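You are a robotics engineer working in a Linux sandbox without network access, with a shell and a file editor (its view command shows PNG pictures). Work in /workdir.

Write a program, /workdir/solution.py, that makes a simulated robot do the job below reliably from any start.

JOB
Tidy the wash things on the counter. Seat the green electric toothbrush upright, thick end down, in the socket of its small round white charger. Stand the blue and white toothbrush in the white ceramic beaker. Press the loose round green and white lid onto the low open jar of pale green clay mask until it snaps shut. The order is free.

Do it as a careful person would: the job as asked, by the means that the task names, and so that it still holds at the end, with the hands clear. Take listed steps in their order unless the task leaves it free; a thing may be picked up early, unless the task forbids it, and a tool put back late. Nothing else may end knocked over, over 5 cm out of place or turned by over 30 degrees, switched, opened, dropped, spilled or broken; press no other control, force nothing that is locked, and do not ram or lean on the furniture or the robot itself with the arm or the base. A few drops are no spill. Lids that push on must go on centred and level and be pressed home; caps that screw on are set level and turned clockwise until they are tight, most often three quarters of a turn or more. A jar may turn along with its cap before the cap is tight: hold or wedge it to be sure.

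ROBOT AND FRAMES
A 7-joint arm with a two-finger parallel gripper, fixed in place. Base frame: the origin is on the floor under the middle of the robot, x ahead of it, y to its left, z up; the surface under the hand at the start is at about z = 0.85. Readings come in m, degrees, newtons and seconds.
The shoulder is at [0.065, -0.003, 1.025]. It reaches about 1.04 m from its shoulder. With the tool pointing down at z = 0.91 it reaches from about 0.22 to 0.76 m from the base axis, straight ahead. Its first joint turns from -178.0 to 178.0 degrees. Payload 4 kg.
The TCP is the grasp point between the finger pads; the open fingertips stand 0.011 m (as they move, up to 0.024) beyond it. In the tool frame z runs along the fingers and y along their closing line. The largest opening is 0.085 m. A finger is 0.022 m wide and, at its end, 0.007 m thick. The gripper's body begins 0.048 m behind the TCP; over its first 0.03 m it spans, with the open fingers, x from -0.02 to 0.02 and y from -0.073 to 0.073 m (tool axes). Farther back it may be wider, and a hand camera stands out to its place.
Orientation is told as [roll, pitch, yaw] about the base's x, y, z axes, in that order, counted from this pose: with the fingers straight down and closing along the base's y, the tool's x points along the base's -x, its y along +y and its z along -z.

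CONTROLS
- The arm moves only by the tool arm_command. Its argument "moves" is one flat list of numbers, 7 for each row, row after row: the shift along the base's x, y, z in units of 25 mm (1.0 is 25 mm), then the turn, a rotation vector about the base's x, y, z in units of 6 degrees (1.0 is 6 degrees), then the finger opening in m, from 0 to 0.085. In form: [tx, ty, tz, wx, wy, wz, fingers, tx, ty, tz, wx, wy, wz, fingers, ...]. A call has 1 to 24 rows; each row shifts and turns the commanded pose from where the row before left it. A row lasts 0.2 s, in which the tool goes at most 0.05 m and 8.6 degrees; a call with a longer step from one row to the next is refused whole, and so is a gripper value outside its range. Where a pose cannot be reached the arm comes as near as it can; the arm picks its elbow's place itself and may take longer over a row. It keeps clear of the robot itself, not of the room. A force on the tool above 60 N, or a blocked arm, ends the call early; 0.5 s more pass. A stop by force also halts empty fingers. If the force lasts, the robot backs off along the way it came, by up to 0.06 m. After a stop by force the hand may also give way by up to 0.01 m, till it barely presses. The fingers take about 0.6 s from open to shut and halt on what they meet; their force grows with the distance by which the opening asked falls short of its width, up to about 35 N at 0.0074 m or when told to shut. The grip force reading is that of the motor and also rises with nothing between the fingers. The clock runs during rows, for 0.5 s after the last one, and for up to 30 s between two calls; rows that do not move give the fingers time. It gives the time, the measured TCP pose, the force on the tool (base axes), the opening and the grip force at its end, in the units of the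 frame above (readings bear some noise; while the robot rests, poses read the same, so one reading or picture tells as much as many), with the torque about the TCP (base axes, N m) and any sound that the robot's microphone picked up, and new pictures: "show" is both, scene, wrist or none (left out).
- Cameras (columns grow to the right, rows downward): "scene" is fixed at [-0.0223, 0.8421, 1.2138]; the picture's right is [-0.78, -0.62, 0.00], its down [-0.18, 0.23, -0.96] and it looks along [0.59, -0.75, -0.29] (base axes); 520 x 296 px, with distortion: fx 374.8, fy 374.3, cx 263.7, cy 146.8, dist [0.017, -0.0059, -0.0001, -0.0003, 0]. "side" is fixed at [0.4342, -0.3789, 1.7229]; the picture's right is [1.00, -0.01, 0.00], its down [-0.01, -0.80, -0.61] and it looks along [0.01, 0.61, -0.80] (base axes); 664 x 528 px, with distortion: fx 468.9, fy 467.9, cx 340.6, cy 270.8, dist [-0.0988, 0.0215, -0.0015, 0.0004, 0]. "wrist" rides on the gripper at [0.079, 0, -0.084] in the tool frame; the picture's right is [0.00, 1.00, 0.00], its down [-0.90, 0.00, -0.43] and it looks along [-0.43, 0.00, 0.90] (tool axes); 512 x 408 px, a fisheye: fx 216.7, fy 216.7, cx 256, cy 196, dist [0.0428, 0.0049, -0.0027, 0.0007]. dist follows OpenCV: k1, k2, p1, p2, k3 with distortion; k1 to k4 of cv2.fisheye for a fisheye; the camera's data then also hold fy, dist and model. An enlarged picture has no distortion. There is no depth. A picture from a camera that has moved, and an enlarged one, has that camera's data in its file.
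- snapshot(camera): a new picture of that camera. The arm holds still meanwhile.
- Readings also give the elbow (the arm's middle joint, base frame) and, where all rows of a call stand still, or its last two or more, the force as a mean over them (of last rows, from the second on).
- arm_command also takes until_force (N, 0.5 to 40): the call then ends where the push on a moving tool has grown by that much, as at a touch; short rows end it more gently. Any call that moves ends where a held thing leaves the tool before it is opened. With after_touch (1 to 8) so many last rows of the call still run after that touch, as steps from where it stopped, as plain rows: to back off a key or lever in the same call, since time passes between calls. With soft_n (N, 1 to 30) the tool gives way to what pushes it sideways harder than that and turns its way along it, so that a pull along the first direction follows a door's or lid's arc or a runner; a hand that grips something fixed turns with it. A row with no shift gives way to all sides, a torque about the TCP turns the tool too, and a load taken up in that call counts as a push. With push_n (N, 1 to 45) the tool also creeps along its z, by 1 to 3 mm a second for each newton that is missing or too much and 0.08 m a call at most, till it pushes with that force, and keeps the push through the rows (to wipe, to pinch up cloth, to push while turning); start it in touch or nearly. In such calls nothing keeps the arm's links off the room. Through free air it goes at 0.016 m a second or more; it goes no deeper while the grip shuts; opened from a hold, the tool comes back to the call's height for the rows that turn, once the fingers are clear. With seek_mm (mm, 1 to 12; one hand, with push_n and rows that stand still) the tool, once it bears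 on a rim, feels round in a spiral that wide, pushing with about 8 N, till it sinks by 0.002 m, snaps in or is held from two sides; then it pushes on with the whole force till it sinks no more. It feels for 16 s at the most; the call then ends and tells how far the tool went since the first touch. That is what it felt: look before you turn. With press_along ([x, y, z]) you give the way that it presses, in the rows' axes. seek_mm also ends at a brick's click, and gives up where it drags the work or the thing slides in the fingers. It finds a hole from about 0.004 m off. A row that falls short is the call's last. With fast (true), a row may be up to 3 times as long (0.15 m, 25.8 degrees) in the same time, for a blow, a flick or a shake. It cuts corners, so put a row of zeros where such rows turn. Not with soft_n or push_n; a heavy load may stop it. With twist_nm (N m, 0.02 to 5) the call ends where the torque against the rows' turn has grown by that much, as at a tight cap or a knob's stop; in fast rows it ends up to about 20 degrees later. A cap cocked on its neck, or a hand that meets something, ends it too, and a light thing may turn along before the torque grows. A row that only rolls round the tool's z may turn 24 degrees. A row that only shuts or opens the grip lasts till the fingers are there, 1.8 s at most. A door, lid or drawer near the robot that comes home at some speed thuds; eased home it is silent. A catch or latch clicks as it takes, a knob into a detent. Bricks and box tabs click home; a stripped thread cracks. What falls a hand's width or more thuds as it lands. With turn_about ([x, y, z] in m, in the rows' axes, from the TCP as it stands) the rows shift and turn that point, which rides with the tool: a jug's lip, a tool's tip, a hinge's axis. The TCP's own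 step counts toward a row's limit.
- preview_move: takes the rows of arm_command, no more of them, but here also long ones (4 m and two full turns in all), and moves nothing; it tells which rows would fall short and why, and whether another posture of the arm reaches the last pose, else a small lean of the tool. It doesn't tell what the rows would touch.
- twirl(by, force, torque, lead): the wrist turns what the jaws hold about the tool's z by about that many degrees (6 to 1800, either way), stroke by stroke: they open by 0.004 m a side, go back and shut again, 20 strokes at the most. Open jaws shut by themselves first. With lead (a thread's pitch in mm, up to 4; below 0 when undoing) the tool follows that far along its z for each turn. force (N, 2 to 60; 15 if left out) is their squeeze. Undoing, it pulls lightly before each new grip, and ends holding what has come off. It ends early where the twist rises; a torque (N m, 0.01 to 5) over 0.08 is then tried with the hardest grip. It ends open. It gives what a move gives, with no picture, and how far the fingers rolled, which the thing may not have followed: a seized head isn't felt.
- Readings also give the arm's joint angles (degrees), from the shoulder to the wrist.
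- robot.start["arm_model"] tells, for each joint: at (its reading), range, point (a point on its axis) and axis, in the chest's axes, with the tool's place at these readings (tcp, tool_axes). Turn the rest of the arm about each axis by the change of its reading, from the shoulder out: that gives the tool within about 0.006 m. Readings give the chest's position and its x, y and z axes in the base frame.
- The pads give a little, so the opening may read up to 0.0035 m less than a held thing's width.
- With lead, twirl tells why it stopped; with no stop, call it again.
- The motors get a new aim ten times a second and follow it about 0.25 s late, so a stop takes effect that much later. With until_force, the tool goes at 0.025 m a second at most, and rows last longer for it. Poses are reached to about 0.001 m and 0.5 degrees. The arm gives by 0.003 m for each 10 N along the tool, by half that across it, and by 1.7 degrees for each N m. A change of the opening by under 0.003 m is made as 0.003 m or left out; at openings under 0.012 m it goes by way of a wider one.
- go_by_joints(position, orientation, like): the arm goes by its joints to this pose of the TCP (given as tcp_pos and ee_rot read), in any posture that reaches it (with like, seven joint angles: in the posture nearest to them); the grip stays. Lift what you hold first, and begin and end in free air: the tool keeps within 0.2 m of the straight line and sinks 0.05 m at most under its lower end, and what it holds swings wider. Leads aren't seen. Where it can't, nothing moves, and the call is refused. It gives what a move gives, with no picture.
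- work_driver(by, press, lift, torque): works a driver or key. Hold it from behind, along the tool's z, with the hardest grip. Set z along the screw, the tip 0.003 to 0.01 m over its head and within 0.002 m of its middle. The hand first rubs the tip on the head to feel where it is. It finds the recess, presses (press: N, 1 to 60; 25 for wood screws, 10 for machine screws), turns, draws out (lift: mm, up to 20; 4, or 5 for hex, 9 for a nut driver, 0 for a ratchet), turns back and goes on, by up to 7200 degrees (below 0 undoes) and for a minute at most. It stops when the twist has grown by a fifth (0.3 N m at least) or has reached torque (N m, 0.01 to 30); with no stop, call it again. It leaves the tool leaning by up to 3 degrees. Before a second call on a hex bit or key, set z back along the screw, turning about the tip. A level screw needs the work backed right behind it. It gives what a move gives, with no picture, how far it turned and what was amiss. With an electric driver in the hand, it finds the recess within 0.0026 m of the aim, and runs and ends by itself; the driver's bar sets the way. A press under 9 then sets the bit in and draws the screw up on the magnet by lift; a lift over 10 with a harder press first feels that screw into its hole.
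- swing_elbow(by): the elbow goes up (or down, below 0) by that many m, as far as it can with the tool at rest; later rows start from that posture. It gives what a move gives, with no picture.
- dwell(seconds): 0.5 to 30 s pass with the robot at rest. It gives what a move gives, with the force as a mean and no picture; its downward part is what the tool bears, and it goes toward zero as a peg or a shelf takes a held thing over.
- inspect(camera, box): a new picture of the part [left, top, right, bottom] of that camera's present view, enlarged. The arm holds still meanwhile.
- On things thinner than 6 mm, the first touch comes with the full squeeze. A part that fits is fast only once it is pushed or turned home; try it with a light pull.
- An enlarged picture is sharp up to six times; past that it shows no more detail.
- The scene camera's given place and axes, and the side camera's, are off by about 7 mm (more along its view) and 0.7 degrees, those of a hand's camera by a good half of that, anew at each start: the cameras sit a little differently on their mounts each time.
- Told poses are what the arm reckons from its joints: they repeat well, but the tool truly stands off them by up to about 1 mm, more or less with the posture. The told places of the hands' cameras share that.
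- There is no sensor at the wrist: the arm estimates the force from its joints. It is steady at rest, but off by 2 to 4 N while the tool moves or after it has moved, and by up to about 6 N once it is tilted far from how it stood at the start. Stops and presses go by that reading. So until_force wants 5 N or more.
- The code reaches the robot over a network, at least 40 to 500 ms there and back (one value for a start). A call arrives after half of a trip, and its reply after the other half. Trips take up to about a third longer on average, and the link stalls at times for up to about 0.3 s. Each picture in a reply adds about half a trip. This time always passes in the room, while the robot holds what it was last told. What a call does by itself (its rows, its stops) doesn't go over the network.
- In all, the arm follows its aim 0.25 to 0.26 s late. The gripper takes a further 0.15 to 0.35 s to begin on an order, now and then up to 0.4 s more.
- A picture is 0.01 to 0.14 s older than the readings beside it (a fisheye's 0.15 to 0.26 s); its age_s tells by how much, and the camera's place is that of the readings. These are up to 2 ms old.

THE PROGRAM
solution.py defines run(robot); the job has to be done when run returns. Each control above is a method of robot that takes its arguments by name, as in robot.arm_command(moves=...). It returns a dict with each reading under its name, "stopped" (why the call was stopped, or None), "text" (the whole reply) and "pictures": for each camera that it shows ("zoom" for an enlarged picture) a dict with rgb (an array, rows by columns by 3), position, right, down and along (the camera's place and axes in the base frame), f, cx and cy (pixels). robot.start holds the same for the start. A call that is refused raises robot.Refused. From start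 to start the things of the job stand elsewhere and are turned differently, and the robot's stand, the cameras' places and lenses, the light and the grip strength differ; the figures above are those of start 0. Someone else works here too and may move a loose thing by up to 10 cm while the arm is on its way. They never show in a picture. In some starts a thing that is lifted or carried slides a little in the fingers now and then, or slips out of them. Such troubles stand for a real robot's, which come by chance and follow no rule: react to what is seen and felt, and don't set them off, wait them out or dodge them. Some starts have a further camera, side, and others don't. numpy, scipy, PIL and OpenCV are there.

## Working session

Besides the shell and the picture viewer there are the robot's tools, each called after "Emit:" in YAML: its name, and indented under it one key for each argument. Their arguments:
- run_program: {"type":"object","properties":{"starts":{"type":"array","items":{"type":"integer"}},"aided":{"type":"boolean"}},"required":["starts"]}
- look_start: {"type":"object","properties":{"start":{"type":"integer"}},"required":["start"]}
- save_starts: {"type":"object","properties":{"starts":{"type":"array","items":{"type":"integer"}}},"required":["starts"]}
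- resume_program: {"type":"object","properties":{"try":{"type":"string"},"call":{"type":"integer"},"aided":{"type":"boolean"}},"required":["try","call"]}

Start 0 reads:
t: 0.0
tcp_pos: [0.2246, 0.3016, 1.1375]
ee_rot: [0.0, 0.0, -0.1]
force: [0.0, 0.0, 0.0]
torque: [0.0, 0.0, 0.0]
grip_width: 0.0852
grip_force: 0.0
joint angles: [59.6, 4.0, -1.6, 85.6, 0.1, 90.4, 118.6]
elbow: [0.0789, 0.0221, 1.4451]
chest position: [-0.0001, 0.0, 1.0248]
chest axes: [[1.0, 0.0, 0.0], [0.0, 1.0, 0.0], [0.0, 0.0, 1.0]]
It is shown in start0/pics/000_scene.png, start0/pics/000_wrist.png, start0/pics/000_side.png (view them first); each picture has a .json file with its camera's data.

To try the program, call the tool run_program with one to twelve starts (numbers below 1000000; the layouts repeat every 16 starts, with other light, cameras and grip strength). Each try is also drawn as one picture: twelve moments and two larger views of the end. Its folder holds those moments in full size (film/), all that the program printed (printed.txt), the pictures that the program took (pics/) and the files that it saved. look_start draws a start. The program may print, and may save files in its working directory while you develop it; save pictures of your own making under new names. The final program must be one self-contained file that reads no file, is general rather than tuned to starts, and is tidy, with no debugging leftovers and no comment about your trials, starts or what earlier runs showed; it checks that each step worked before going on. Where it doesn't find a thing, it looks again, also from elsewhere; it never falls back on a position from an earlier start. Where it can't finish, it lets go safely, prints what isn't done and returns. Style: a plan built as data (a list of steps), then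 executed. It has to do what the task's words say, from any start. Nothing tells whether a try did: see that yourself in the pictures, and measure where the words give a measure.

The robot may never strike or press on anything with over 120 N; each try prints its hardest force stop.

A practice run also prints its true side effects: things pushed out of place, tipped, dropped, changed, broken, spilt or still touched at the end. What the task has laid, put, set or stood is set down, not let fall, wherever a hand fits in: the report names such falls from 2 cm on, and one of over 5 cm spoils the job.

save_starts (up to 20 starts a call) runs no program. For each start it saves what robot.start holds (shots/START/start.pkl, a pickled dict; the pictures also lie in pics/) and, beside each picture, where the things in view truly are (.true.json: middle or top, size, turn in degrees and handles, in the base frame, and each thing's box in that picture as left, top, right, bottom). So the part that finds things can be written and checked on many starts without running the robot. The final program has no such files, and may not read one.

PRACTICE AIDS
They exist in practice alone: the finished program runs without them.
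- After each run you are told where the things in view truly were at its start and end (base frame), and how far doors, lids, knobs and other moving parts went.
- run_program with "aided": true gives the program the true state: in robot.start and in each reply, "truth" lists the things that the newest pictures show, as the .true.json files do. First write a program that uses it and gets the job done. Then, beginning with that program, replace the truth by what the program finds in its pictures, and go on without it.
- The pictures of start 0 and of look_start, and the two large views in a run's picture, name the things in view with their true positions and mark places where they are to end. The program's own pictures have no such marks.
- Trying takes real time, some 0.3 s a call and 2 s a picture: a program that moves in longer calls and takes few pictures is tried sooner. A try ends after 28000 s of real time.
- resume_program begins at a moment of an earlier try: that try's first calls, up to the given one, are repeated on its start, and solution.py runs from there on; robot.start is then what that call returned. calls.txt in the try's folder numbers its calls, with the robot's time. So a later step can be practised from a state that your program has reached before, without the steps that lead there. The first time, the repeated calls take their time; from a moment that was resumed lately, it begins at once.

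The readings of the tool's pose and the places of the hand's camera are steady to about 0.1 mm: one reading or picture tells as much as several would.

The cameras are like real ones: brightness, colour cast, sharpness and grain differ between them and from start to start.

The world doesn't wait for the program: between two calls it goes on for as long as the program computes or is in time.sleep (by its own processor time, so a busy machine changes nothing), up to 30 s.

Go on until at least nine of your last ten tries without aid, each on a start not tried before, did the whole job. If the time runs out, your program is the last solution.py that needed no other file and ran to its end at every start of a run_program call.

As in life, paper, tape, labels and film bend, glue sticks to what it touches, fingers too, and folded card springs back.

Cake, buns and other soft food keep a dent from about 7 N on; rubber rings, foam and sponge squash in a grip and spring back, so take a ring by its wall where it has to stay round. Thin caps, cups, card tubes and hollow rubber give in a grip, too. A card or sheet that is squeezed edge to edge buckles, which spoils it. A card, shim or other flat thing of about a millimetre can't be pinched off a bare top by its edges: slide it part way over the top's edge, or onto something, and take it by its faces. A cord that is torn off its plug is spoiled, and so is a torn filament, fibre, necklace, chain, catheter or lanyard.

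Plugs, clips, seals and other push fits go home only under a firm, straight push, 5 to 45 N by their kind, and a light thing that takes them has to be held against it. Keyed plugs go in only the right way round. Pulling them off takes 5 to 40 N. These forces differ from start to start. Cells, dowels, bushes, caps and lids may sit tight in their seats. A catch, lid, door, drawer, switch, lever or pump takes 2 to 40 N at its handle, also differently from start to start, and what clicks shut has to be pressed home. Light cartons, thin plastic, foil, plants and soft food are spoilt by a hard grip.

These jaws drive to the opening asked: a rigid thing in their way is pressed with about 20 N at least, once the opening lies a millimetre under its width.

```bash
cd /workdir; ls -laR . | head -50; for f in start0/pics/*.json; do echo $f; cat $f; echo; done; nproc; free -g; python3 -c "import sys,numpy,scipy,cv2;print(sys.version,numpy.__version__,scipy.__version__,cv2.__version__)"; pip list 2>/dev/null
```

```text
.:
total 16
drwxr-xr-x  4 agent agent 4096 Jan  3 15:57 .
drwxr-xr-x 22 root  root  4096 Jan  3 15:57 ..
drwxr-xr-x  2 agent agent 4096 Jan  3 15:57 pics
drwxr-xr-x  3 agent agent 4096 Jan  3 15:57 start0

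./pics:
total 8
drwxr-xr-x 2 agent agent 4096 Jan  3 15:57 .
drwxr-xr-x 4 agent agent 4096 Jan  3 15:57 ..

./start0:
total 12
drwxr-xr-x 3 agent agent 4096 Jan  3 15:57 .
drwxr-xr-x 4 agent agent 4096 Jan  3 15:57 ..
drwxr-xr-x 2 agent agent 4096 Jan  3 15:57 pics

./start0/pics:
total 1228
drwxr-xr-x 2 agent agent   4096 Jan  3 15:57 .
drwxr-xr-x 3 agent agent   4096 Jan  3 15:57 ..
-rw-r--r-- 1 agent agent    279 Jan  1  1970 000_scene.json
-rw-r--r-- 1 agent agent 253092 Jan  1  1970 000_scene.png
-rw-r--r-- 1 agent agent    277 Jan  1  1970 000_side.json
-rw-r--r-- 1 agent agent 629709 Jan  1  1970 000_side.png
-rw-r--r-- 1 agent agent    271 Jan  1  1970 000_wrist.json
-rw-r--r-- 1 agent agent 350919 Jan  1  1970 000_wrist.png
start0/pics/000_scene.json
{"position": [-0.0223, 0.8421, 1.2138], "right": [-0.7847, -0.6198, 0.0], "down": [-0.1806, 0.2287, -0.9566], "along": [0.5929, -0.7507, -0.2914], "f": 374.8, "cx": 263.7, "cy": 146.8, "fy": 374.3, "dist": [0.017, -0.0059, -0.0001, -0.0003, 0], "model": "radial", "age_s": 0.028}
start0/pics/000_side.json
{"position": [0.4342, -0.3789, 1.7229], "right": [0.9999, -0.0134, 0.0], "down": [-0.0107, -0.796, -0.6052], "along": [0.0081, 0.6052, -0.7961], "f": 468.9, "cx": 340.6, "cy": 270.8, "fy": 467.9, "dist": [-0.0988, 0.0215, -0.0015, 0.0004, 0], "model": "radial", "age_s": 0.031}
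start0/pics/000_wrist.json
{"position": [0.1456, 0.3013, 1.221], "right": [0.0016, 1.0, 0.0003], "down": [0.9025, -0.0016, 0.4306], "along": [0.4306, -0.0005, -0.9025], "f": 216.7, "cx": 256.0, "cy": 196.0, "fy": 216.7, "dist": [0.0428, 0.0049, -0.0027, 0.0007], "model": "fisheye", "age_s": 0.186}
2
               total        used        free      shared  buff/cache   available
Mem:               3           0           3           0           0           3
Swap:              0           0           0
3.13.15 (main, Aug  5 2026, 12:25:43) [GCC 15.3.0] 2.3.5 1.16.1 4.12.0
```

View /workdir/start0/pics/000_scene.png

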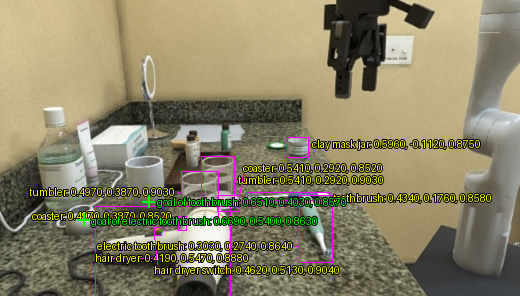

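View /workdir/start0/pics/000_wrist.png

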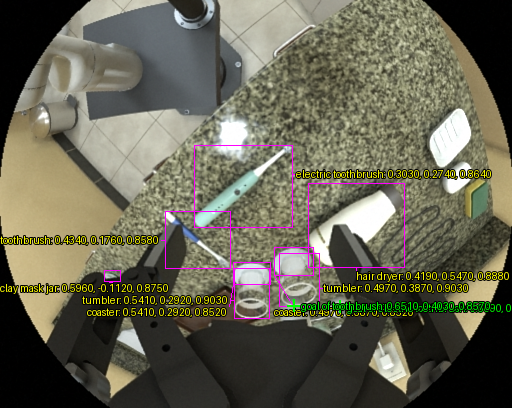

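View /workdir/start0/pics/000_side.png

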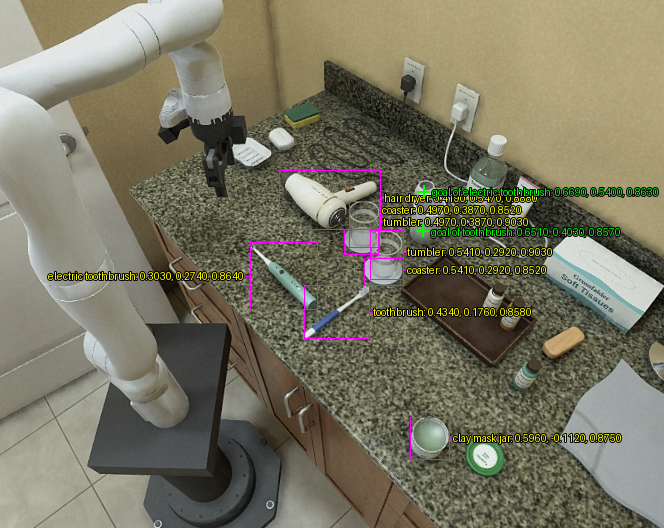

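Emit:
save_starts:
  starts: [0,1,2,3,4,5,6,7,8,9,10,11,12,13,14,15]

```text
shots/0: start.pkl, pics/000_scene.true.json, pics/000_wrist.true.json, pics/000_side.true.json
shots/1: start.pkl, pics/000_scene.true.json, pics/000_wrist.true.json, pics/000_side.true.json
shots/2: start.pkl, pics/000_scene.true.json, pics/000_wrist.true.json, pics/000_side.true.json
shots/3: start.pkl, pics/000_scene.true.json, pics/000_wrist.true.json, pics/000_side.true.json
shots/4: start.pkl, pics/000_scene.true.json, pics/000_wrist.true.json, pics/000_side.true.json
shots/5: start.pkl, pics/000_scene.true.json, pics/000_wrist.true.json, pics/000_side.true.json
shots/6: start.pkl, pics/000_scene.true.json, pics/000_wrist.true.json, pics/000_side.true.json
shots/7: start.pkl, pics/000_scene.true.json, pics/000_wrist.true.json, pics/000_side.true.json
shots/8: start.pkl, pics/000_scene.true.json, pics/000_wrist.true.json, pics/000_side.true.json
shots/9: start.pkl, pics/000_scene.true.json, pics/000_wrist.true.json, pics/000_side.true.json
shots/10: start.pkl, pics/000_scene.true.json, pics/000_wrist.true.json, pics/000_side.true.json
shots/11: start.pkl, pics/000_scene.true.json, pics/000_wrist.true.json, pics/000_side.true.json
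shots/12: start.pkl, pics/000_scene.true.json, pics/000_wrist.true.json, pics/000_side.true.json
shots/13: start.pkl, pics/000_scene.true.json, pics/000_wrist.true.json, pics/000_side.true.json
shots/14: start.pkl, pics/000_scene.true.json, pics/000_wrist.true.json, pics/000_side.true.json
shots/15: start.pkl, pics/000_scene.true.json, pics/000_wrist.true.json, pics/000_side.true.json
```

```bash
cd /workdir; ls -R . | head -80
```

```text
.:
pics
shots
start0

./pics:

./shots:
0
1
10
11
12
13
14
15
2
3
4
5
6
7
8
9

./shots/0:
pics
start.pkl

./shots/0/pics:
000_scene.json
000_scene.png
000_scene.true.json
000_side.json
000_side.png
000_side.true.json
000_wrist.json
000_wrist.png
000_wrist.true.json

./shots/1:
pics
start.pkl

./shots/1/pics:
000_scene.json
000_scene.png
000_scene.true.json
000_side.json
000_side.png
000_side.true.json
000_wrist.json
000_wrist.png
000_wrist.true.json

./shots/10:
pics
start.pkl

./shots/10/pics:
000_scene.json
000_scene.png
000_scene.true.json
000_side.json
000_side.png
000_side.true.json
000_wrist.json
000_wrist.png
000_wrist.true.json

./shots/11:
pics
start.pkl

./shots/11/pics:
000_scene.json
000_scene.png
000_scene.true.json
000_side.json
000_side.png
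```

```bash
cd /workdir; cat shots/0/pics/000_side.true.json; echo; cat shots/0/pics/000_scene.true.json; echo; python3 -c "
import pickle
d=pickle.load(open('shots/0/start.pkl','rb'))
for k,v in d.items():
    if k=='pictures':
        for c,p in v.items(): print(c,{a:(b if a!='rgb' else b.shape) for a,b in p.items()})
    else: print(k,v)
"
```

```text
{"time_s": 0.0, "things": [{"name": "electric toothbrush", "centre": [0.303, 0.274, 0.864], "size": [0.028, 0.028, 0.228], "yaw": -138.0, "tilt": 90, "foot_top_z": [0.849, 0.878], "box": [250, 242, 317, 309]}, {"name": "charging cup", "top": [0.669, 0.54, 0.863], "size": [0.034, 0.034], "yaw": 132.0}, {"name": "toothbrush", "centre": [0.434, 0.176, 0.858], "size": [0.19, 0.015, 0.017], "yaw": 42.0, "tilt": 0, "foot_top_z": [0.85, 0.867], "handles": [[0.406, 0.151, 0.854]], "box": [304, 285, 369, 338]}, {"name": "brush mug", "top": [0.651, 0.403, 0.857], "size": [0.048, 0.048], "yaw": 89.0}, {"name": "clay mask jar", "centre": [0.596, -0.112, 0.875], "size": [0.064, 0.064, 0.049], "yaw": -136.0, "tilt": 0, "foot_top_z": [0.85, 0.899], "box": [410, 417, 449, 459]}, {"name": "hair dryer", "centre": [0.419, 0.547, 0.888], "size": [0.193, 0.216, 0.084], "yaw": 132.0, "tilt": 0, "foot_top_z": [0.845, 0.931], "box": [279, 170, 380, 229]}, {"name": "tumbler", "centre": [0.497, 0.387, 0.903], "size": [0.07, 0.068, 0.095], "yaw": 132.0, "tilt": 0, "foot_top_z": [0.855, 0.95], "box": [349, 201, 379, 247]}, {"name": "hair dryer switch", "centre": [0.462, 0.513, 0.904], "handles": [[0.462, 0.514, 0.906]], "moves": "slides", "axis": [0.8, 0.58, -0.15], "now": 0.0, "shut_open": [0.0, 0.016]}, {"name": "tumbler", "centre": [0.541, 0.292, 0.903], "size": [0.07, 0.068, 0.095], "yaw": 132.0, "tilt": 0, "foot_top_z": [0.855, 0.95], "box":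 [370, 230, 403, 279]}, {"name": "coaster", "centre": [0.497, 0.387, 0.852], "size": [0.09, 0.09, 0.005], "yaw": 132.0, "tilt": 0, "foot_top_z": [0.85, 0.855], "box": [344, 229, 378, 254]}, {"name": "coaster", "centre": [0.541, 0.292, 0.852], "size": [0.09, 0.09, 0.005], "yaw": 132.0, "tilt": 0, "foot_top_z": [0.85, 0.855], "box": [364, 258, 403, 285]}]}
{"time_s": 0.0, "things": [{"name": "electric toothbrush", "centre": [0.303, 0.274, 0.864], "size": [0.028, 0.028, 0.228], "yaw": -138.0, "tilt": 90, "foot_top_z": [0.849, 0.878], "box": [299, 195, 332, 262]}, {"name": "charging cup", "top": [0.669, 0.54, 0.863], "size": [0.034, 0.034], "yaw": 132.0}, {"name": "toothbrush", "centre": [0.434, 0.176, 0.858], "size": [0.19, 0.015, 0.017], "yaw": 42.0, "tilt": 0, "foot_top_z": [0.85, 0.867], "handles": [[0.406, 0.151, 0.854]], "box": [247, 192, 329, 200]}, {"name": "brush mug", "top": [0.651, 0.403, 0.857], "size": [0.048, 0.048], "yaw": 89.0}, {"name": "clay mask jar", "centre": [0.596, -0.112, 0.875], "size": [0.064, 0.064, 0.049], "yaw": -136.0, "tilt": 0, "foot_top_z": [0.85, 0.899], "box": [287, 137, 308, 157]}, {"name": "hair dryer", "centre": [0.419, 0.547, 0.888], "size": [0.193, 0.216, 0.084], "yaw": 132.0, "tilt": 0, "foot_top_z": [0.845, 0.931], "box": [95, 206, 230, 298]}, {"name": "tumbler", "centre": [0.497, 0.387, 0.903], "size": [0.07, 0.068, 0.095], "yaw": 132.0, "tilt": 0, "foot_top_z": [0.855, 0.95], "box": [181, 171, 218, 219]}, {"name": "hair dryer switch", "centre": [0.462, 0.513, 0.904], "handles": [[0.462, 0.514, 0.906]], "moves": "slides", "axis": [0.8, 0.58, -0.15], "now": 0.0, "shut_open": [0.0, 0.016], "box": [154, 227, 161, 235]}, {"name": "tumbler", "centre": [0.541, 0.292, 0.903], "size": [0.07, 0.068, 0.095], "yaw": 132.0, "tilt": 0, "foot_top_z":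 [0.855, 0.95], "box": [201, 156, 234, 206]}, {"name": "coaster", "centre": [0.497, 0.387, 0.852], "size": [0.09, 0.09, 0.005], "yaw": 132.0, "tilt": 0, "foot_top_z": [0.85, 0.855], "box": [178, 216, 186, 230]}, {"name": "coaster", "centre": [0.541, 0.292, 0.852], "size": [0.09, 0.09, 0.005], "yaw": 132.0, "tilt": 0, "foot_top_z": [0.85, 0.855], "box": [217, 195, 239, 211]}]}
stopped None
text t: 0.0
tcp_pos: [0.2246, 0.3016, 1.1375]
ee_rot: [0.0, 0.0, -0.1]
force: [0.0, 0.0, 0.0]
torque: [0.0, 0.0, 0.0]
grip_width: 0.0852
grip_force: 0.0
joint angles: [59.6, 4.0, -1.6, 85.6, 0.1, 90.4, 118.6]
elbow: [0.0789, 0.0221, 1.4451]
chest position: [-0.0001, 0.0, 1.0248]
chest axes: [[1.0, 0.0, 0.0], [0.0, 1.0, 0.0], [0.0, 0.0, 1.0]]
t 0.0
tcp_pos [0.2246, 0.3016, 1.1375]
ee_rot [0.0, 0.0, -0.1]
force [0.0, 0.0, 0.0]
torque [0.0, 0.0, 0.0]
grip_width 0.0852
grip_force 0.0
joint angles [59.6, 4.0, -1.6, 85.6, 0.1, 90.4, 118.6]
elbow [0.0789, 0.0221, 1.4451]
chest position [-0.0001, 0.0, 1.0248]
chest axes [[1.0, 0.0, 0.0], [0.0, 1.0, 0.0], [0.0, 0.0, 1.0]]
scene {'position': array([-0.0223,  0.8421,  1.2138]), 'right': array([-0.7847, -0.6198,  0.    ]), 'down': array([-0.1806,  0.2287, -0.9566]), 'along': array([ 0.5929, -0.7507, -0.2914]), 'f': 374.8, 'cx': 263.7, 'cy': 146.8, 'fy': 374.3, 'dist': array([ 0.017 , -0.0059, -0.0001, -0.0003,  0.    ]), 'model': 'radial', 'age_s': 0.028, 'rgb': (296, 520, 3)}
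wrist {'position': array([0.1456, 0.3013, 1.221 ]), 'right': array([1.6e-03, 1.0e+00, 3.0e-04]), 'down': array([ 0.9025, -0.0016,  0.4306]), 'along': array([ 4.306e-01, -5.000e-04, -9.025e-01]), 'f': 216.7, 'cx': 256.0, 'cy': 196.0, 'fy': 216.7, 'dist': array([ 0.0428,  0.0049, -0.0027,  0.0007]), 'model': 'fisheye', 'age_s': 0.186, 'rgb': (408, 512, 3)}
side {'position': array([ 0.4342, -0.3789,  1.7229]), 'right': array([ 0.9999, -0.0134,  0.    ]), 'down': array([-0.0107, -0.796 , -0.6052]), 'along': array([ 0.0081,  0.6052, -0.7961]), 'f': 468.9, 'cx': 340.6, 'cy': 270.8, 'fy': 467.9, 'dist': array([-0.0988,  0.0215, -0.0015,  0.0004,  0.    ]), 'model': 'radial', 'age_s': 0.031, 'rgb': (528, 664, 3)}
arm_model {'at': [59.63, 3.99, -1.64, 85.57, 0.09, 90.41, 118.59], 'range': [[-175.0, 175.0], [-126.0, 126.0], [-175.0, 175.0], [2.0, 145.0], [-175.0, 175.0], [-117.0, 117.0], [-175.0, 175.0]], 'point': [[0.06, 0.0, -0.1284], [0.0646, -0.0027, 0.0], [0.0775, 0.0067, 0.2099], [0.0793, 0.0224, 0.4198], [0.1739, 0.2082, 0.4214], [0.2247, 0.3012, 0.4222], [0.2245, 0.3014, 0.2547]], 'axis': [[0.0, 0.0, 1.0], [-0.8628, 0.5055, 0.0], [-0.0352, -0.06, -0.9976], [-0.8769, 0.4807, 0.002], [-0.4807, -0.8769, -0.0077], [-0.8769, 0.4807, 0.0005], [0.0001, -0.0008, 1.0]], 'slides': [False, False, False, False, False, False, False], 'tcp': [0.2245, 0.3015, 0.1127], 'tool_axes': [[-1.0, 0.0024, 0.0001], [0.0024, 1.0, 0.0008], [-0.0001, 0.0008, -1.0]]}
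```

```bash
cd /workdir; python3 -c "
import pickle,cv2,numpy as np
ims=[]
for i in range(16):
    d=pickle.load(open(f'shots/{i}/start.pkl','rb'))
    print(i,d['tcp_pos'],d['ee_rot'],{c:(p['rgb'].shape,p['position'],p['along'],p['f']) for c,p in d['pictures'].items()})
"
```

```text
0 [0.2246, 0.3016, 1.1375] [0.0, 0.0, -0.1] {'scene': ((296, 520, 3), array([-0.0223,  0.8421,  1.2138]), array([ 0.5929, -0.7507, -0.2914]), 374.8), 'wrist': ((408, 512, 3), array([0.1456, 0.3013, 1.221 ]), array([ 4.306e-01, -5.000e-04, -9.025e-01]), 216.7), 'side': ((528, 664, 3), array([ 0.4342, -0.3789,  1.7229]), array([ 0.0081,  0.6052, -0.7961]), 468.9)}
1 [0.4496, 0.096, 1.1293] [0.0, 0.0, 0.0] {'scene': ((296, 520, 3), array([0.1805, 0.8665, 1.3833]), array([ 0.3982, -0.7892, -0.4675]), 372.4), 'wrist': ((408, 512, 3), array([0.3733, 0.0956, 1.2137]), array([ 4.302e-01,  7.000e-04, -9.027e-01]), 216.7), 'side': ((528, 664, 3), array([ 0.4568, -0.6229,  1.4679]), array([ 0.0491,  0.8574, -0.5123]), 545.7)}
2 [0.4096, -0.2086, 1.1563] [0.0, 0.0, 0.1] {'scene': ((296, 520, 3), array([0.5029, 0.6666, 1.2885]), array([-0.0576, -0.9301, -0.3627]), 379.1), 'wrist': ((408, 512, 3), array([ 0.333 , -0.2092,  1.2404]), array([ 4.309e-01, -5.000e-04, -9.024e-01]), 216.7), 'side': ((528, 664, 3), array([ 0.0209, -0.7821,  1.5561]), array([ 0.5139,  0.6052, -0.608 ]), 551.7)}
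3 [0.1614, 0.34, 1.1282] [0.0, 0.0, 0.0] {'scene': ((296, 520, 3), array([0.0277, 0.95  , 1.2703]), array([ 0.5352, -0.7731, -0.3405]), 392.8), 'wrist': ((408, 512, 3), array([0.0849, 0.3396, 1.2127]), array([ 4.287e-01,  8.000e-04, -9.034e-01]), 216.7), 'side': ((528, 664, 3), array([ 0.4908, -0.5044,  1.4825]), array([ 0.0022,  0.8476, -0.5306]), 507.6)}
4 [0.4215, 0.1823, 1.0834] [-0.1, 0.0, 0.1] {'scene': ((296, 520, 3), array([0.3491, 0.985 , 1.348 ]), array([ 0.1512, -0.8854, -0.4396]), 379.8), 'wrist': ((408, 512, 3), array([0.3448, 0.1818, 1.1677]), array([ 4.316e-01,  7.000e-04, -9.020e-01]), 216.7), 'side': ((528, 664, 3), array([ 0.6171, -0.5232,  1.6166]), array([-0.1454,  0.7109, -0.6881]), 510.4)}
5 [0.03, 0.3755, 1.1142] [0.0, 0.0, -0.1] {'scene': ((296, 520, 3), array([ 0.8656, -0.1476,  1.3398]), array([-0.6852,  0.6183, -0.385 ]), 398.5), 'wrist': ((408, 512, 3), array([-0.0465,  0.3753,  1.1987]), array([ 0.4297, -0.0016, -0.903 ]), 216.7), 'side': ((528, 664, 3), array([-0.5699,  0.8417,  1.872 ]), array([ 0.6766, -0.258 , -0.6897]), 650.0)}
6 [0.3316, 0.1778, 1.1262] [0.0, 0.0, -0.1] {'scene': ((296, 520, 3), array([-0.0334,  0.8178,  1.3259]), array([ 0.6079, -0.6763, -0.4159]), 381.2), 'wrist': ((408, 512, 3), array([0.2554, 0.1774, 1.2105]), array([ 4.296e-01, -9.000e-04, -9.030e-01]), 216.7), 'side': ((528, 664, 3), array([ 0.6251, -0.4245,  1.6785]), array([-0.1986,  0.6256, -0.7545]), 487.3)}
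7 [0.4176, -0.3026, 1.0887] [-0.1, 0.0, 0.0] {'scene': ((296, 520, 3), array([0.594 , 0.6543, 1.1755]), array([-0.1497, -0.9608, -0.2335]), 360.1), 'wrist': ((408, 512, 3), array([ 0.3414, -0.3029,  1.1731]), array([ 0.4319, -0.0012, -0.9019]), 216.7), 'side': ((528, 664, 3), array([0.8205, 0.5289, 1.9834]), array([-0.3253, -0.538 , -0.7776]), 601.6)}
8 [0.3764, -0.0077, 1.1749] [0.0, 0.0, 0.1] {'scene': ((296, 520, 3), array([-0.0117,  0.8282,  1.3937]), array([ 0.5691, -0.6694, -0.4775]), 378.4), 'wrist': ((408, 512, 3), array([ 0.2997, -0.0084,  1.2593]), array([ 0.4306,  0.001 , -0.9026]), 216.7), 'side': ((528, 664, 3), array([1.0896, 0.1734, 1.7626]), array([-0.6272,  0.0676, -0.7759]), 510.7)}
9 [0.342, 0.3069, 1.0849] [0.1, 0.0, 0.0] {'scene': ((296, 520, 3), array([-0.6409,  0.5826,  1.1593]), array([ 0.9763, -0.0689, -0.2053]), 398.5), 'wrist': ((408, 512, 3), array([0.2657, 0.3066, 1.1696]), array([ 4.301e-01, -4.000e-04, -9.027e-01]), 216.7), 'side': ((528, 664, 3), array([-0.667 ,  0.6984,  1.8541]), array([ 0.7158, -0.1606, -0.6796]), 650.0)}
10 [0.2295, 0.2979, 1.1756] [0.0, 0.0, 0.0] {'scene': ((296, 520, 3), array([-0.0982,  0.6577,  1.258 ]), array([ 0.748 , -0.5598, -0.3565]), 398.5), 'wrist': ((408, 512, 3), array([0.1531, 0.2975, 1.2599]), array([ 0.4318, -0.001 , -0.9019]), 216.7), 'side': ((528, 664, 3), array([ 0.2618, -0.6508,  1.9293]), array([ 0.2107,  0.66  , -0.7211]), 650.0)}
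11 [0.2193, -0.3663, 1.1389] [0.0, 0.0, 0.0] {'scene': ((296, 520, 3), array([0.5092, 0.6792, 1.308 ]), array([-0.0315, -0.9177, -0.3961]), 370.4), 'wrist': ((408, 512, 3), array([ 0.1425, -0.3668,  1.2234]), array([ 0.4303,  0.0011, -0.9027]), 216.7), 'side': ((528, 664, 3), array([ 0.9176, -0.5447,  1.7346]), array([-0.4363,  0.4397, -0.785 ]), 504.3)}
12 [0.4602, -0.0009, 1.1067] [0.0, -0.1, 0.1] {'scene': ((296, 520, 3), array([0.3368, 0.9469, 1.3686]), array([ 0.2021, -0.8668, -0.4559]), 378.2), 'wrist': ((408, 512, 3), array([ 0.3833, -0.0017,  1.1908]), array([ 0.4308,  0.0013, -0.9024]), 216.7), 'side': ((528, 664, 3), array([ 0.4083, -0.5359,  1.599 ]), array([ 0.2125,  0.7401, -0.6381]), 556.2)}
13 [0.3767, 0.0039, 1.1767] [-0.1, -0.1, 0.1] {'scene': ((296, 520, 3), array([0.4847, 0.5592, 1.3853]), array([ 0.039 , -0.8712, -0.4893]), 358.9), 'wrist': ((408, 512, 3), array([0.2999, 0.0033, 1.2609]), array([ 0.4325, -0.0016, -0.9017]), 216.7), 'side': ((528, 664, 3), array([ 0.0651, -0.5248,  1.7491]), array([ 0.4587,  0.3687, -0.8085]), 475.0)}
14 [0.4457, -0.1129, 1.1434] [0.0, 0.0, 0.0] {'scene': ((296, 520, 3), array([0.6552, 0.5593, 1.3087]), array([-0.2262, -0.8975, -0.3786]), 385.7), 'wrist': ((408, 512, 3), array([ 0.3692, -0.1134,  1.228 ]), array([ 0.4305,  0.001 , -0.9026]), 216.7), 'side': ((528, 664, 3), array([ 0.7783, -0.8795,  1.6614]), array([-0.3213,  0.6388, -0.6991]), 516.9)}
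15 [0.4312, -0.1593, 1.115] [0.0, 0.0, 0.0] {'scene': ((296, 520, 3), array([-0.0584, -0.8748,  1.4399]), array([ 0.4913,  0.7994, -0.3456]), 398.5), 'wrist': ((408, 512, 3), array([ 0.355 , -0.1598,  1.1993]), array([ 4.306e-01, -5.000e-04, -9.025e-01]), 216.7), 'side': ((528, 664, 3), array([0.1919, 0.5343, 1.7431]), array([ 0.3906, -0.4117, -0.8233]), 481.6)}
```

```bash
cd /workdir; mkdir -p dev/v; python3 -c "
import pickle,cv2,numpy as np,json
for g in range(4):
    ims=[]
    for i in range(4*g,4*g+4):
        d=pickle.load(open(f'shots/{i}/start.pkl','rb'))
        im=d['pictures']['side']['rgb'][:,:,::-1].copy()
        cv2.putText(im,str(i),(10,30),0,1,(0,0,255),2)
        ims.append(im)
    cv2.imwrite(f'dev/v/side{g}.png',np.vstack([np.hstack(ims[:2]),np.hstack(ims[2:])]))
for i in range(16):
    T={}
    for c in ['scene','side','wrist']:
        for t in json.load(open(f'shots/{i}/pics/000_{c}.true.json'))['things']:
            T[(t['name'],tuple(t.get('centre',t.get('top'))))]=t
    print('---',i)
    for k,t in sorted(T.items()):
        t=dict(t);t.pop('box',None)
        if t['name'] in('coaster','hair dryer switch'):continue
        print('  ',t['name'],t.get('centre',t.get('top')),t.get('size'),t.get('yaw'),t.get('tilt'),t.get('foot_top_z'))
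"
```

```text
--- 0
   brush mug [0.651, 0.403, 0.857] [0.048, 0.048] 89.0 None None
   charging cup [0.669, 0.54, 0.863] [0.034, 0.034] 132.0 None None
   clay mask jar [0.596, -0.112, 0.875] [0.064, 0.064, 0.049] -136.0 0 [0.85, 0.899]
   electric toothbrush [0.303, 0.274, 0.864] [0.028, 0.028, 0.228] -138.0 90 [0.849, 0.878]
   hair dryer [0.419, 0.547, 0.888] [0.193, 0.216, 0.084] 132.0 0 [0.845, 0.931]
   toothbrush [0.434, 0.176, 0.858] [0.19, 0.015, 0.017] 42.0 0 [0.85, 0.867]
   tumbler [0.497, 0.387, 0.903] [0.07, 0.068, 0.095] 132.0 0 [0.855, 0.95]
   tumbler [0.541, 0.292, 0.903] [0.07, 0.068, 0.095] 132.0 0 [0.855, 0.95]
--- 1
   brush mug [0.701, 0.399, 0.857] [0.048, 0.048] -130.0 None None
   charging cup [0.701, 0.53, 0.863] [0.034, 0.034] 133.0 None None
   clay mask jar [0.527, -0.053, 0.875] [0.064, 0.064, 0.049] 0.0 0 [0.85, 0.899]
   electric toothbrush [0.341, 0.255, 0.864] [0.028, 0.028, 0.228] -137.0 90 [0.849, 0.878]
   guest tray [0.759, 0.174, 0.861] [0.26, 0.16, 0.022] 133.0 0 [0.85, 0.872]
   lid [0.808, 0.165, 0.938] [0.024, 0.024, 0.014] -43.0 0 [0.931, 0.945]
   lid [0.842, 0.128, 0.938] [0.024, 0.024, 0.014] -52.0 0 [0.931, 0.945]
   small conditioner bottle [0.808, 0.165, 0.899] [0.032, 0.032, 0.086] -43.0 0 [0.856, 0.942]
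   toothbrush [0.476, 0.08, 0.858] [0.19, 0.015, 0.017] 29.0 0 [0.85, 0.867]
   toothbrush key [0.346, 0.25, 0.878] None None None None
   tumbler [0.532, 0.373, 0.903] [0.07, 0.068, 0.095] 133.0 0 [0.855, 0.95]
   tumbler [0.579, 0.279, 0.903] [0.07, 0.068, 0.095] 133.0 0 [0.855, 0.95]
--- 2
   brush mug [0.791, -0.323, 0.857] [0.048, 0.048] 22.0 None None
   charging cup [0.803, 0.016, 0.863] [0.034, 0.034] 96.0 None None
   clay mask jar [0.36, -0.471, 0.875] [0.064, 0.064, 0.049] -3.0 0 [0.85, 0.899]
   electric toothbrush [0.351, 0.013, 0.864] [0.028, 0.028, 0.228] -174.0 90 [0.849, 0.878]
   guest tray [0.636, -0.303, 0.861] [0.26, 0.16, 0.022] 96.0 0 [0.85, 0.872]
   lid [0.596, -0.499, 0.932] [0.024, 0.024, 0.014] -74.0 0 [0.925, 0.939]
   lid [0.67, -0.34, 0.938] [0.024, 0.024, 0.014] -80.0 0 [0.931, 0.945]
   lid [0.675, -0.39, 0.938] [0.024, 0.024, 0.014] -89.0 0 [0.931, 0.945]
   small conditioner bottle [0.67, -0.34, 0.899] [0.032, 0.032, 0.086] -80.0 0 [0.856, 0.942]
   small shampoo bottle [0.675, -0.39, 0.899] [0.032, 0.032, 0.086] -89.0 0 [0.856, 0.942]
   toothbrush [0.428, -0.329, 0.858] [0.19, 0.015, 0.017] 32.0 0 [0.85, 0.867]
   toothbrush key [0.352, 0.006, 0.878] None None None None
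   tumbler [0.555, -0.111, 0.903] [0.07, 0.068, 0.095] 96.0 0 [0.855, 0.95]
   tumbler [0.574, -0.008, 0.903] [0.07, 0.068, 0.095] 96.0 0 [0.855, 0.95]
--- 3
   brush mug [0.59, 0.5, 0.857] [0.048, 0.048] -111.0 None None
   charging cup [0.624, 0.634, 0.863] [0.034, 0.034] 142.0 None None
   clay mask jar [0.643, 0.188, 0.875] [0.064, 0.064, 0.049] -8.0 0 [0.85, 0.899]
   electric toothbrush [0.312, 0.307, 0.864] [0.028, 0.028, 0.228] -128.0 90 [0.849, 0.878]
   hair dryer [0.377, 0.597, 0.888] [0.193, 0.216, 0.084] 142.0 0 [0.845, 0.931]
   toothbrush [0.484, 0.175, 0.858] [0.19, 0.015, 0.017] 45.0 0 [0.85, 0.867]
   tumbler [0.482, 0.453, 0.903] [0.07, 0.068, 0.095] 142.0 0 [0.855, 0.95]
--- 4
   brush mug [0.809, 0.303, 0.857] [0.048, 0.048] -71.0 None None
   charging cup [0.698, 0.516, 0.863] [0.034, 0.034] 129.0 None None
   clay mask jar [0.591, -0.037, 0.875] [0.064, 0.064, 0.049] -83.0 0 [0.85, 0.899]
   electric toothbrush [0.321, 0.266, 0.864] [0.028, 0.028, 0.228] -141.0 90 [0.849, 0.878]
   guest tray [0.731, 0.157, 0.861] [0.26, 0.16, 0.022] 129.0 0 [0.85, 0.872]
   hair dryer [0.448, 0.534, 0.888] [0.193, 0.216, 0.084] 129.0 0 [0.845, 0.931]
   lid [0.78, 0.144, 0.938] [0.024, 0.024, 0.014] -47.0 0 [0.931, 0.945]
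   lid [0.811, 0.106, 0.938] [0.024, 0.024, 0.014] -56.0 0 [0.931, 0.945]
   small conditioner bottle [0.78, 0.144, 0.899] [0.032, 0.032, 0.086] -47.0 0 [0.856, 0.942]
   toothbrush [0.641, 0.086, 0.858] [0.19, 0.015, 0.017] 133.0 0 [0.85, 0.867]
   toothbrush key [0.325, 0.261, 0.878] None None None None
   tumbler [0.519, 0.371, 0.903] [0.07, 0.068, 0.095] 129.0 0 [0.855, 0.95]
   tumbler [0.559, 0.274, 0.903] [0.07, 0.068, 0.095] 129.0 0 [0.855, 0.95]
--- 5
   brush mug [0.187, 0.688, 0.857] [0.048, 0.048] -5.0 None None
   charging cup [0.104, 0.819, 0.863] [0.034, 0.034] 180.0 None None
   clay mask jar [0.47, 0.345, 0.875] [0.064, 0.064, 0.049] -68.0 0 [0.85, 0.899]
   electric toothbrush [0.059, 0.369, 0.864] [0.028, 0.028, 0.228] -90.0 90 [0.849, 0.878]
   hair dryer [-0.068, 0.637, 0.888] [0.193, 0.216, 0.084] 180.0 0 [0.845, 0.931]
   toothbrush [0.281, 0.384, 0.858] [0.19, 0.015, 0.017] 150.0 0 [0.85, 0.867]
   toothbrush beaker [0.187, 0.688, 0.903] [0.076, 0.074, 0.105] -5.0 0 [0.85, 0.955]
   toothbrush key [0.066, 0.369, 0.878] None None None None
   tumbler [0.104, 0.589, 0.903] [0.07, 0.068, 0.095] 180.0 0 [0.855, 0.95]
   tumbler [0.204, 0.559, 0.903] [0.07, 0.068, 0.095] 180.0 0 [0.855, 0.95]
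--- 6
   brush mug [0.61, 0.455, 0.857] [0.048, 0.048] 18.0 None None
   charging cup [0.677, 0.563, 0.863] [0.034, 0.034] 133.0 None None
   clay mask jar [0.625, 0.004, 0.875] [0.064, 0.064, 0.049] -50.0 0 [0.85, 0.899]
   electric toothbrush [0.317, 0.289, 0.864] [0.028, 0.028, 0.228] -137.0 90 [0.849, 0.878]
   hair dryer [0.427, 0.565, 0.888] [0.193, 0.216, 0.084] 133.0 0 [0.845, 0.931]
   toothbrush [0.498, -0.038, 0.858] [0.19, 0.015, 0.017] 129.0 0 [0.85, 0.867]
   toothbrush key [0.321, 0.284, 0.878] None None None None
   tumbler [0.508, 0.406, 0.903] [0.07, 0.068, 0.095] 133.0 0 [0.855, 0.95]
   tumbler [0.554, 0.313, 0.903] [0.07, 0.068, 0.095] 133.0 0 [0.855, 0.95]
--- 7
   brush mug [0.73, -0.079, 0.857] [0.048, 0.048] -21.0 None None
   charging cup [0.831, 0.009, 0.863] [0.034, 0.034] 93.0 None None
   clay mask jar [0.328, -0.654, 0.875] [0.064, 0.064, 0.049] -146.0 0 [0.85, 0.899]
   electric toothbrush [0.379, 0.028, 0.864] [0.028, 0.028, 0.228] -177.0 90 [0.849, 0.878]
   guest tray [0.649, -0.302, 0.861] [0.26, 0.16, 0.022] 93.0 0 [0.85, 0.872]
   lid [0.432, -0.544, 0.855] [0.072, 0.072, 0.01] 93.0 0 [0.85, 0.859]
   lid [0.6, -0.495, 0.932] [0.024, 0.024, 0.014] -77.0 0 [0.925, 0.939]
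   lid [0.681, -0.34, 0.938] [0.024, 0.024, 0.014] -83.0 0 [0.931, 0.945]
   lid [0.684, -0.39, 0.938] [0.024, 0.024, 0.014] -92.0 0 [0.931, 0.945]
   small conditioner bottle [0.681, -0.34, 0.899] [0.032, 0.032, 0.086] -83.0 0 [0.856, 0.942]
   small shampoo bottle [0.684, -0.39, 0.899] [0.032, 0.032, 0.086] -92.0 0 [0.856, 0.942]
   small shower gel bottle [0.6, -0.495, 0.893] [0.032, 0.032, 0.086] -77.0 0 [0.85, 0.936]
   toothbrush [0.336, -0.239, 0.858] [0.19, 0.015, 0.017] -22.0 0 [0.85, 0.867]
   toothbrush key [0.38, 0.021, 0.878] None None None None
   tumbler [0.577, -0.105, 0.903] [0.07, 0.068, 0.095] 93.0 0 [0.855, 0.95]
--- 8
   brush mug [0.675, 0.475, 0.857] [0.048, 0.048] -159.0 None None
   charging cup [0.651, 0.583, 0.863] [0.034, 0.034] 136.0 None None
   clay mask jar [0.625, 0.005, 0.875] [0.064, 0.064, 0.049] -144.0 0 [0.85, 0.899]
   electric toothbrush [0.306, 0.29, 0.864] [0.028, 0.028, 0.228] -134.0 90 [0.849, 0.878]
   toothbrush [0.515, -0.023, 0.858] [0.19, 0.015, 0.017] 131.0 0 [0.85, 0.867]
   toothbrush key [0.311, 0.286, 0.878] None None None None
--- 9
   brush mug [0.09, 0.722, 0.857] [0.048, 0.048] -116.0 None None
   charging cup [0.036, 0.829, 0.863] [0.034, 0.034] -177.0 None None
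   clay mask jar [0.272, 0.367, 0.875] [0.064, 0.064, 0.049] 118.0 0 [0.85, 0.899]
   electric toothbrush [0.016, 0.377, 0.864] [0.028, 0.028, 0.228] -87.0 90 [0.849, 0.878]
   guest tray [0.347, 0.645, 0.861] [0.26, 0.16, 0.022] -177.0 0 [0.85, 0.872]
   lid [0.385, 0.677, 0.938] [0.024, 0.024, 0.014] 7.0 0 [0.931, 0.945]
   lid [0.435, 0.68, 0.938] [0.024, 0.024, 0.014] -2.0 0 [0.931, 0.945]
   lid [0.54, 0.595, 0.932] [0.024, 0.024, 0.014] 13.0 0 [0.925, 0.939]
   lid [0.589, 0.428, 0.855] [0.072, 0.072, 0.01] -177.0 0 [0.85, 0.859]
   small conditioner bottle [0.385, 0.677, 0.899] [0.032, 0.032, 0.086] 7.0 0 [0.856, 0.942]
   small shampoo bottle [0.435, 0.68, 0.899] [0.032, 0.032, 0.086] -2.0 0 [0.856, 0.942]
   small shower gel bottle [0.54, 0.595, 0.893] [0.032, 0.032, 0.086] 13.0 0 [0.85, 0.936]
   toothbrush [0.227, 0.459, 0.858] [0.19, 0.015, 0.017] -170.0 0 [0.85, 0.867]
   toothbrush key [0.023, 0.377, 0.878] None None None None
   tumbler [0.15, 0.574, 0.903] [0.07, 0.068, 0.095] -177.0 0 [0.855, 0.95]
--- 10
   brush mug [0.729, 0.349, 0.857] [0.048, 0.048] 142.0 None None
   charging cup [0.745, 0.493, 0.863] [0.034, 0.034] 128.0 None None
   clay mask jar [0.558, -0.041, 0.875] [0.064, 0.064, 0.049] -52.0 0 [0.85, 0.899]
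   electric toothbrush [0.365, 0.248, 0.864] [0.028, 0.028, 0.228] -142.0 90 [0.849, 0.878]
   hair dryer [0.496, 0.514, 0.888] [0.193, 0.216, 0.084] 128.0 0 [0.845, 0.931]
   toothbrush [0.539, 0.112, 0.858] [0.19, 0.015, 0.017] 38.0 0 [0.85, 0.867]
   toothbrush key [0.369, 0.243, 0.878] None None None None
   tumbler [0.565, 0.35, 0.903] [0.07, 0.068, 0.095] 128.0 0 [0.855, 0.95]
--- 11
   brush mug [0.717, 0.046, 0.857] [0.048, 0.048] 62.0 None None
   charging cup [0.83, 0.051, 0.863] [0.034, 0.034] 96.0 None None
   clay mask jar [0.383, -0.393, 0.875] [0.064, 0.064, 0.049] -136.0 0 [0.85, 0.899]
   electric toothbrush [0.377, 0.05, 0.864] [0.028, 0.028, 0.228] -174.0 90 [0.849, 0.878]
   lid [0.455, -0.519, 0.855] [0.072, 0.072, 0.01] 96.0 0 [0.85, 0.859]
   toothbrush [0.516, -0.433, 0.858] [0.19, 0.015, 0.017] -91.0 0 [0.85, 0.867]
--- 12
   brush mug [0.825, 0.302, 0.857] [0.048, 0.048] 175.0 None None
   charging cup [0.724, 0.499, 0.863] [0.034, 0.034] 130.0 None None
   clay mask jar [0.666, 0.056, 0.875] [0.064, 0.064, 0.049] -146.0 0 [0.85, 0.899]
   electric toothbrush [0.351, 0.244, 0.864] [0.028, 0.028, 0.228] -140.0 90 [0.849, 0.878]
   guest tray [0.763, 0.141, 0.861] [0.26, 0.16, 0.022] 130.0 0 [0.85, 0.872]
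   lid [0.734, -0.183, 0.855] [0.072, 0.072, 0.01] 130.0 0 [0.85, 0.859]
   lid [0.812, 0.129, 0.938] [0.024, 0.024, 0.014] -46.0 0 [0.931, 0.945]
   lid [0.839, -0.043, 0.932] [0.024, 0.024, 0.014] -40.0 0 [0.925, 0.939]
   lid [0.844, 0.091, 0.938] [0.024, 0.024, 0.014] -55.0 0 [0.931, 0.945]
   small conditioner bottle [0.812, 0.129, 0.899] [0.032, 0.032, 0.086] -46.0 0 [0.856, 0.942]
   small shower gel bottle [0.839, -0.043, 0.893] [0.032, 0.032, 0.086] -40.0 0 [0.85, 0.936]
   toothbrush [0.468, 0.015, 0.858] [0.19, 0.015, 0.017] -118.0 0 [0.85, 0.867]
   toothbrush key [0.355, 0.239, 0.878] None None None None
   tumbler [0.548, 0.352, 0.903] [0.07, 0.068, 0.095] 130.0 0 [0.855, 0.95]
   tumbler [0.589, 0.256, 0.903] [0.07, 0.068, 0.095] 130.0 0 [0.855, 0.95]
--- 13
   brush mug [0.814, -0.409, 0.857] [0.048, 0.048] 23.0 None None
   charging cup [0.872, -0.068, 0.863] [0.034, 0.034] 90.0 None None
   clay mask jar [0.344, -0.475, 0.875] [0.064, 0.064, 0.049] -8.0 0 [0.85, 0.899]
   electric toothbrush [0.422, -0.025, 0.864] [0.028, 0.028, 0.228] -180.0 90 [0.849, 0.878]
   hair dryer [0.69, 0.103, 0.888] [0.193, 0.216, 0.084] 90.0 0 [0.845, 0.931]
   toothbrush [0.439, -0.273, 0.858] [0.19, 0.015, 0.017] -62.0 0 [0.85, 0.867]
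   toothbrush key [0.422, -0.031, 0.878] None None None None
   tumbler [0.612, -0.169, 0.903] [0.07, 0.068, 0.095] 90.0 0 [0.855, 0.95]
   tumbler [0.642, -0.069, 0.903] [0.07, 0.068, 0.095] 90.0 0 [0.855, 0.95]
--- 14
   brush mug [0.702, -0.159, 0.857] [0.048, 0.048] -79.0 None None
   charging cup [0.822, -0.107, 0.863] [0.034, 0.034] 90.0 None None
   clay mask jar [0.467, -0.408, 0.875] [0.064, 0.064, 0.049] 174.0 0 [0.85, 0.899]
   electric toothbrush [0.372, -0.062, 0.864] [0.028, 0.028, 0.228] 180.0 90 [0.849, 0.878]
   guest tray [0.621, -0.407, 0.861] [0.26, 0.16, 0.022] 90.0 0 [0.85, 0.872]
   hair dryer [0.64, 0.065, 0.888] [0.193, 0.216, 0.084] 90.0 0 [0.845, 0.931]
   lid [0.651, -0.447, 0.938] [0.024, 0.024, 0.014] -86.0 0 [0.931, 0.945]
   toothbrush [0.386, -0.304, 0.858] [0.19, 0.015, 0.017] -107.0 0 [0.85, 0.867]
   toothbrush beaker [0.702, -0.159, 0.903] [0.076, 0.074, 0.105] -79.0 0 [0.85, 0.955]
   toothbrush key [0.372, -0.068, 0.878] None None None None
   tumbler [0.561, -0.206, 0.903] [0.07, 0.068, 0.095] 90.0 0 [0.855, 0.95]
   tumbler [0.592, -0.107, 0.903] [0.07, 0.068, 0.095] 90.0 0 [0.855, 0.95]
--- 15
   brush mug [0.766, 0.368, 0.857] [0.048, 0.048] -51.0 None None
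   charging cup [0.669, 0.519, 0.863] [0.034, 0.034] 135.0 None None
   clay mask jar [0.612, -0.163, 0.875] [0.064, 0.064, 0.049] 43.0 0 [0.85, 0.899]
   electric toothbrush [0.321, 0.23, 0.864] [0.028, 0.028, 0.228] -135.0 90 [0.849, 0.878]
   lid [0.743, -0.16, 0.855] [0.072, 0.072, 0.01] 135.0 0 [0.85, 0.859]
   toothbrush [0.565, 0.072, 0.858] [0.19, 0.015, 0.017] 145.0 0 [0.85, 0.867]
```

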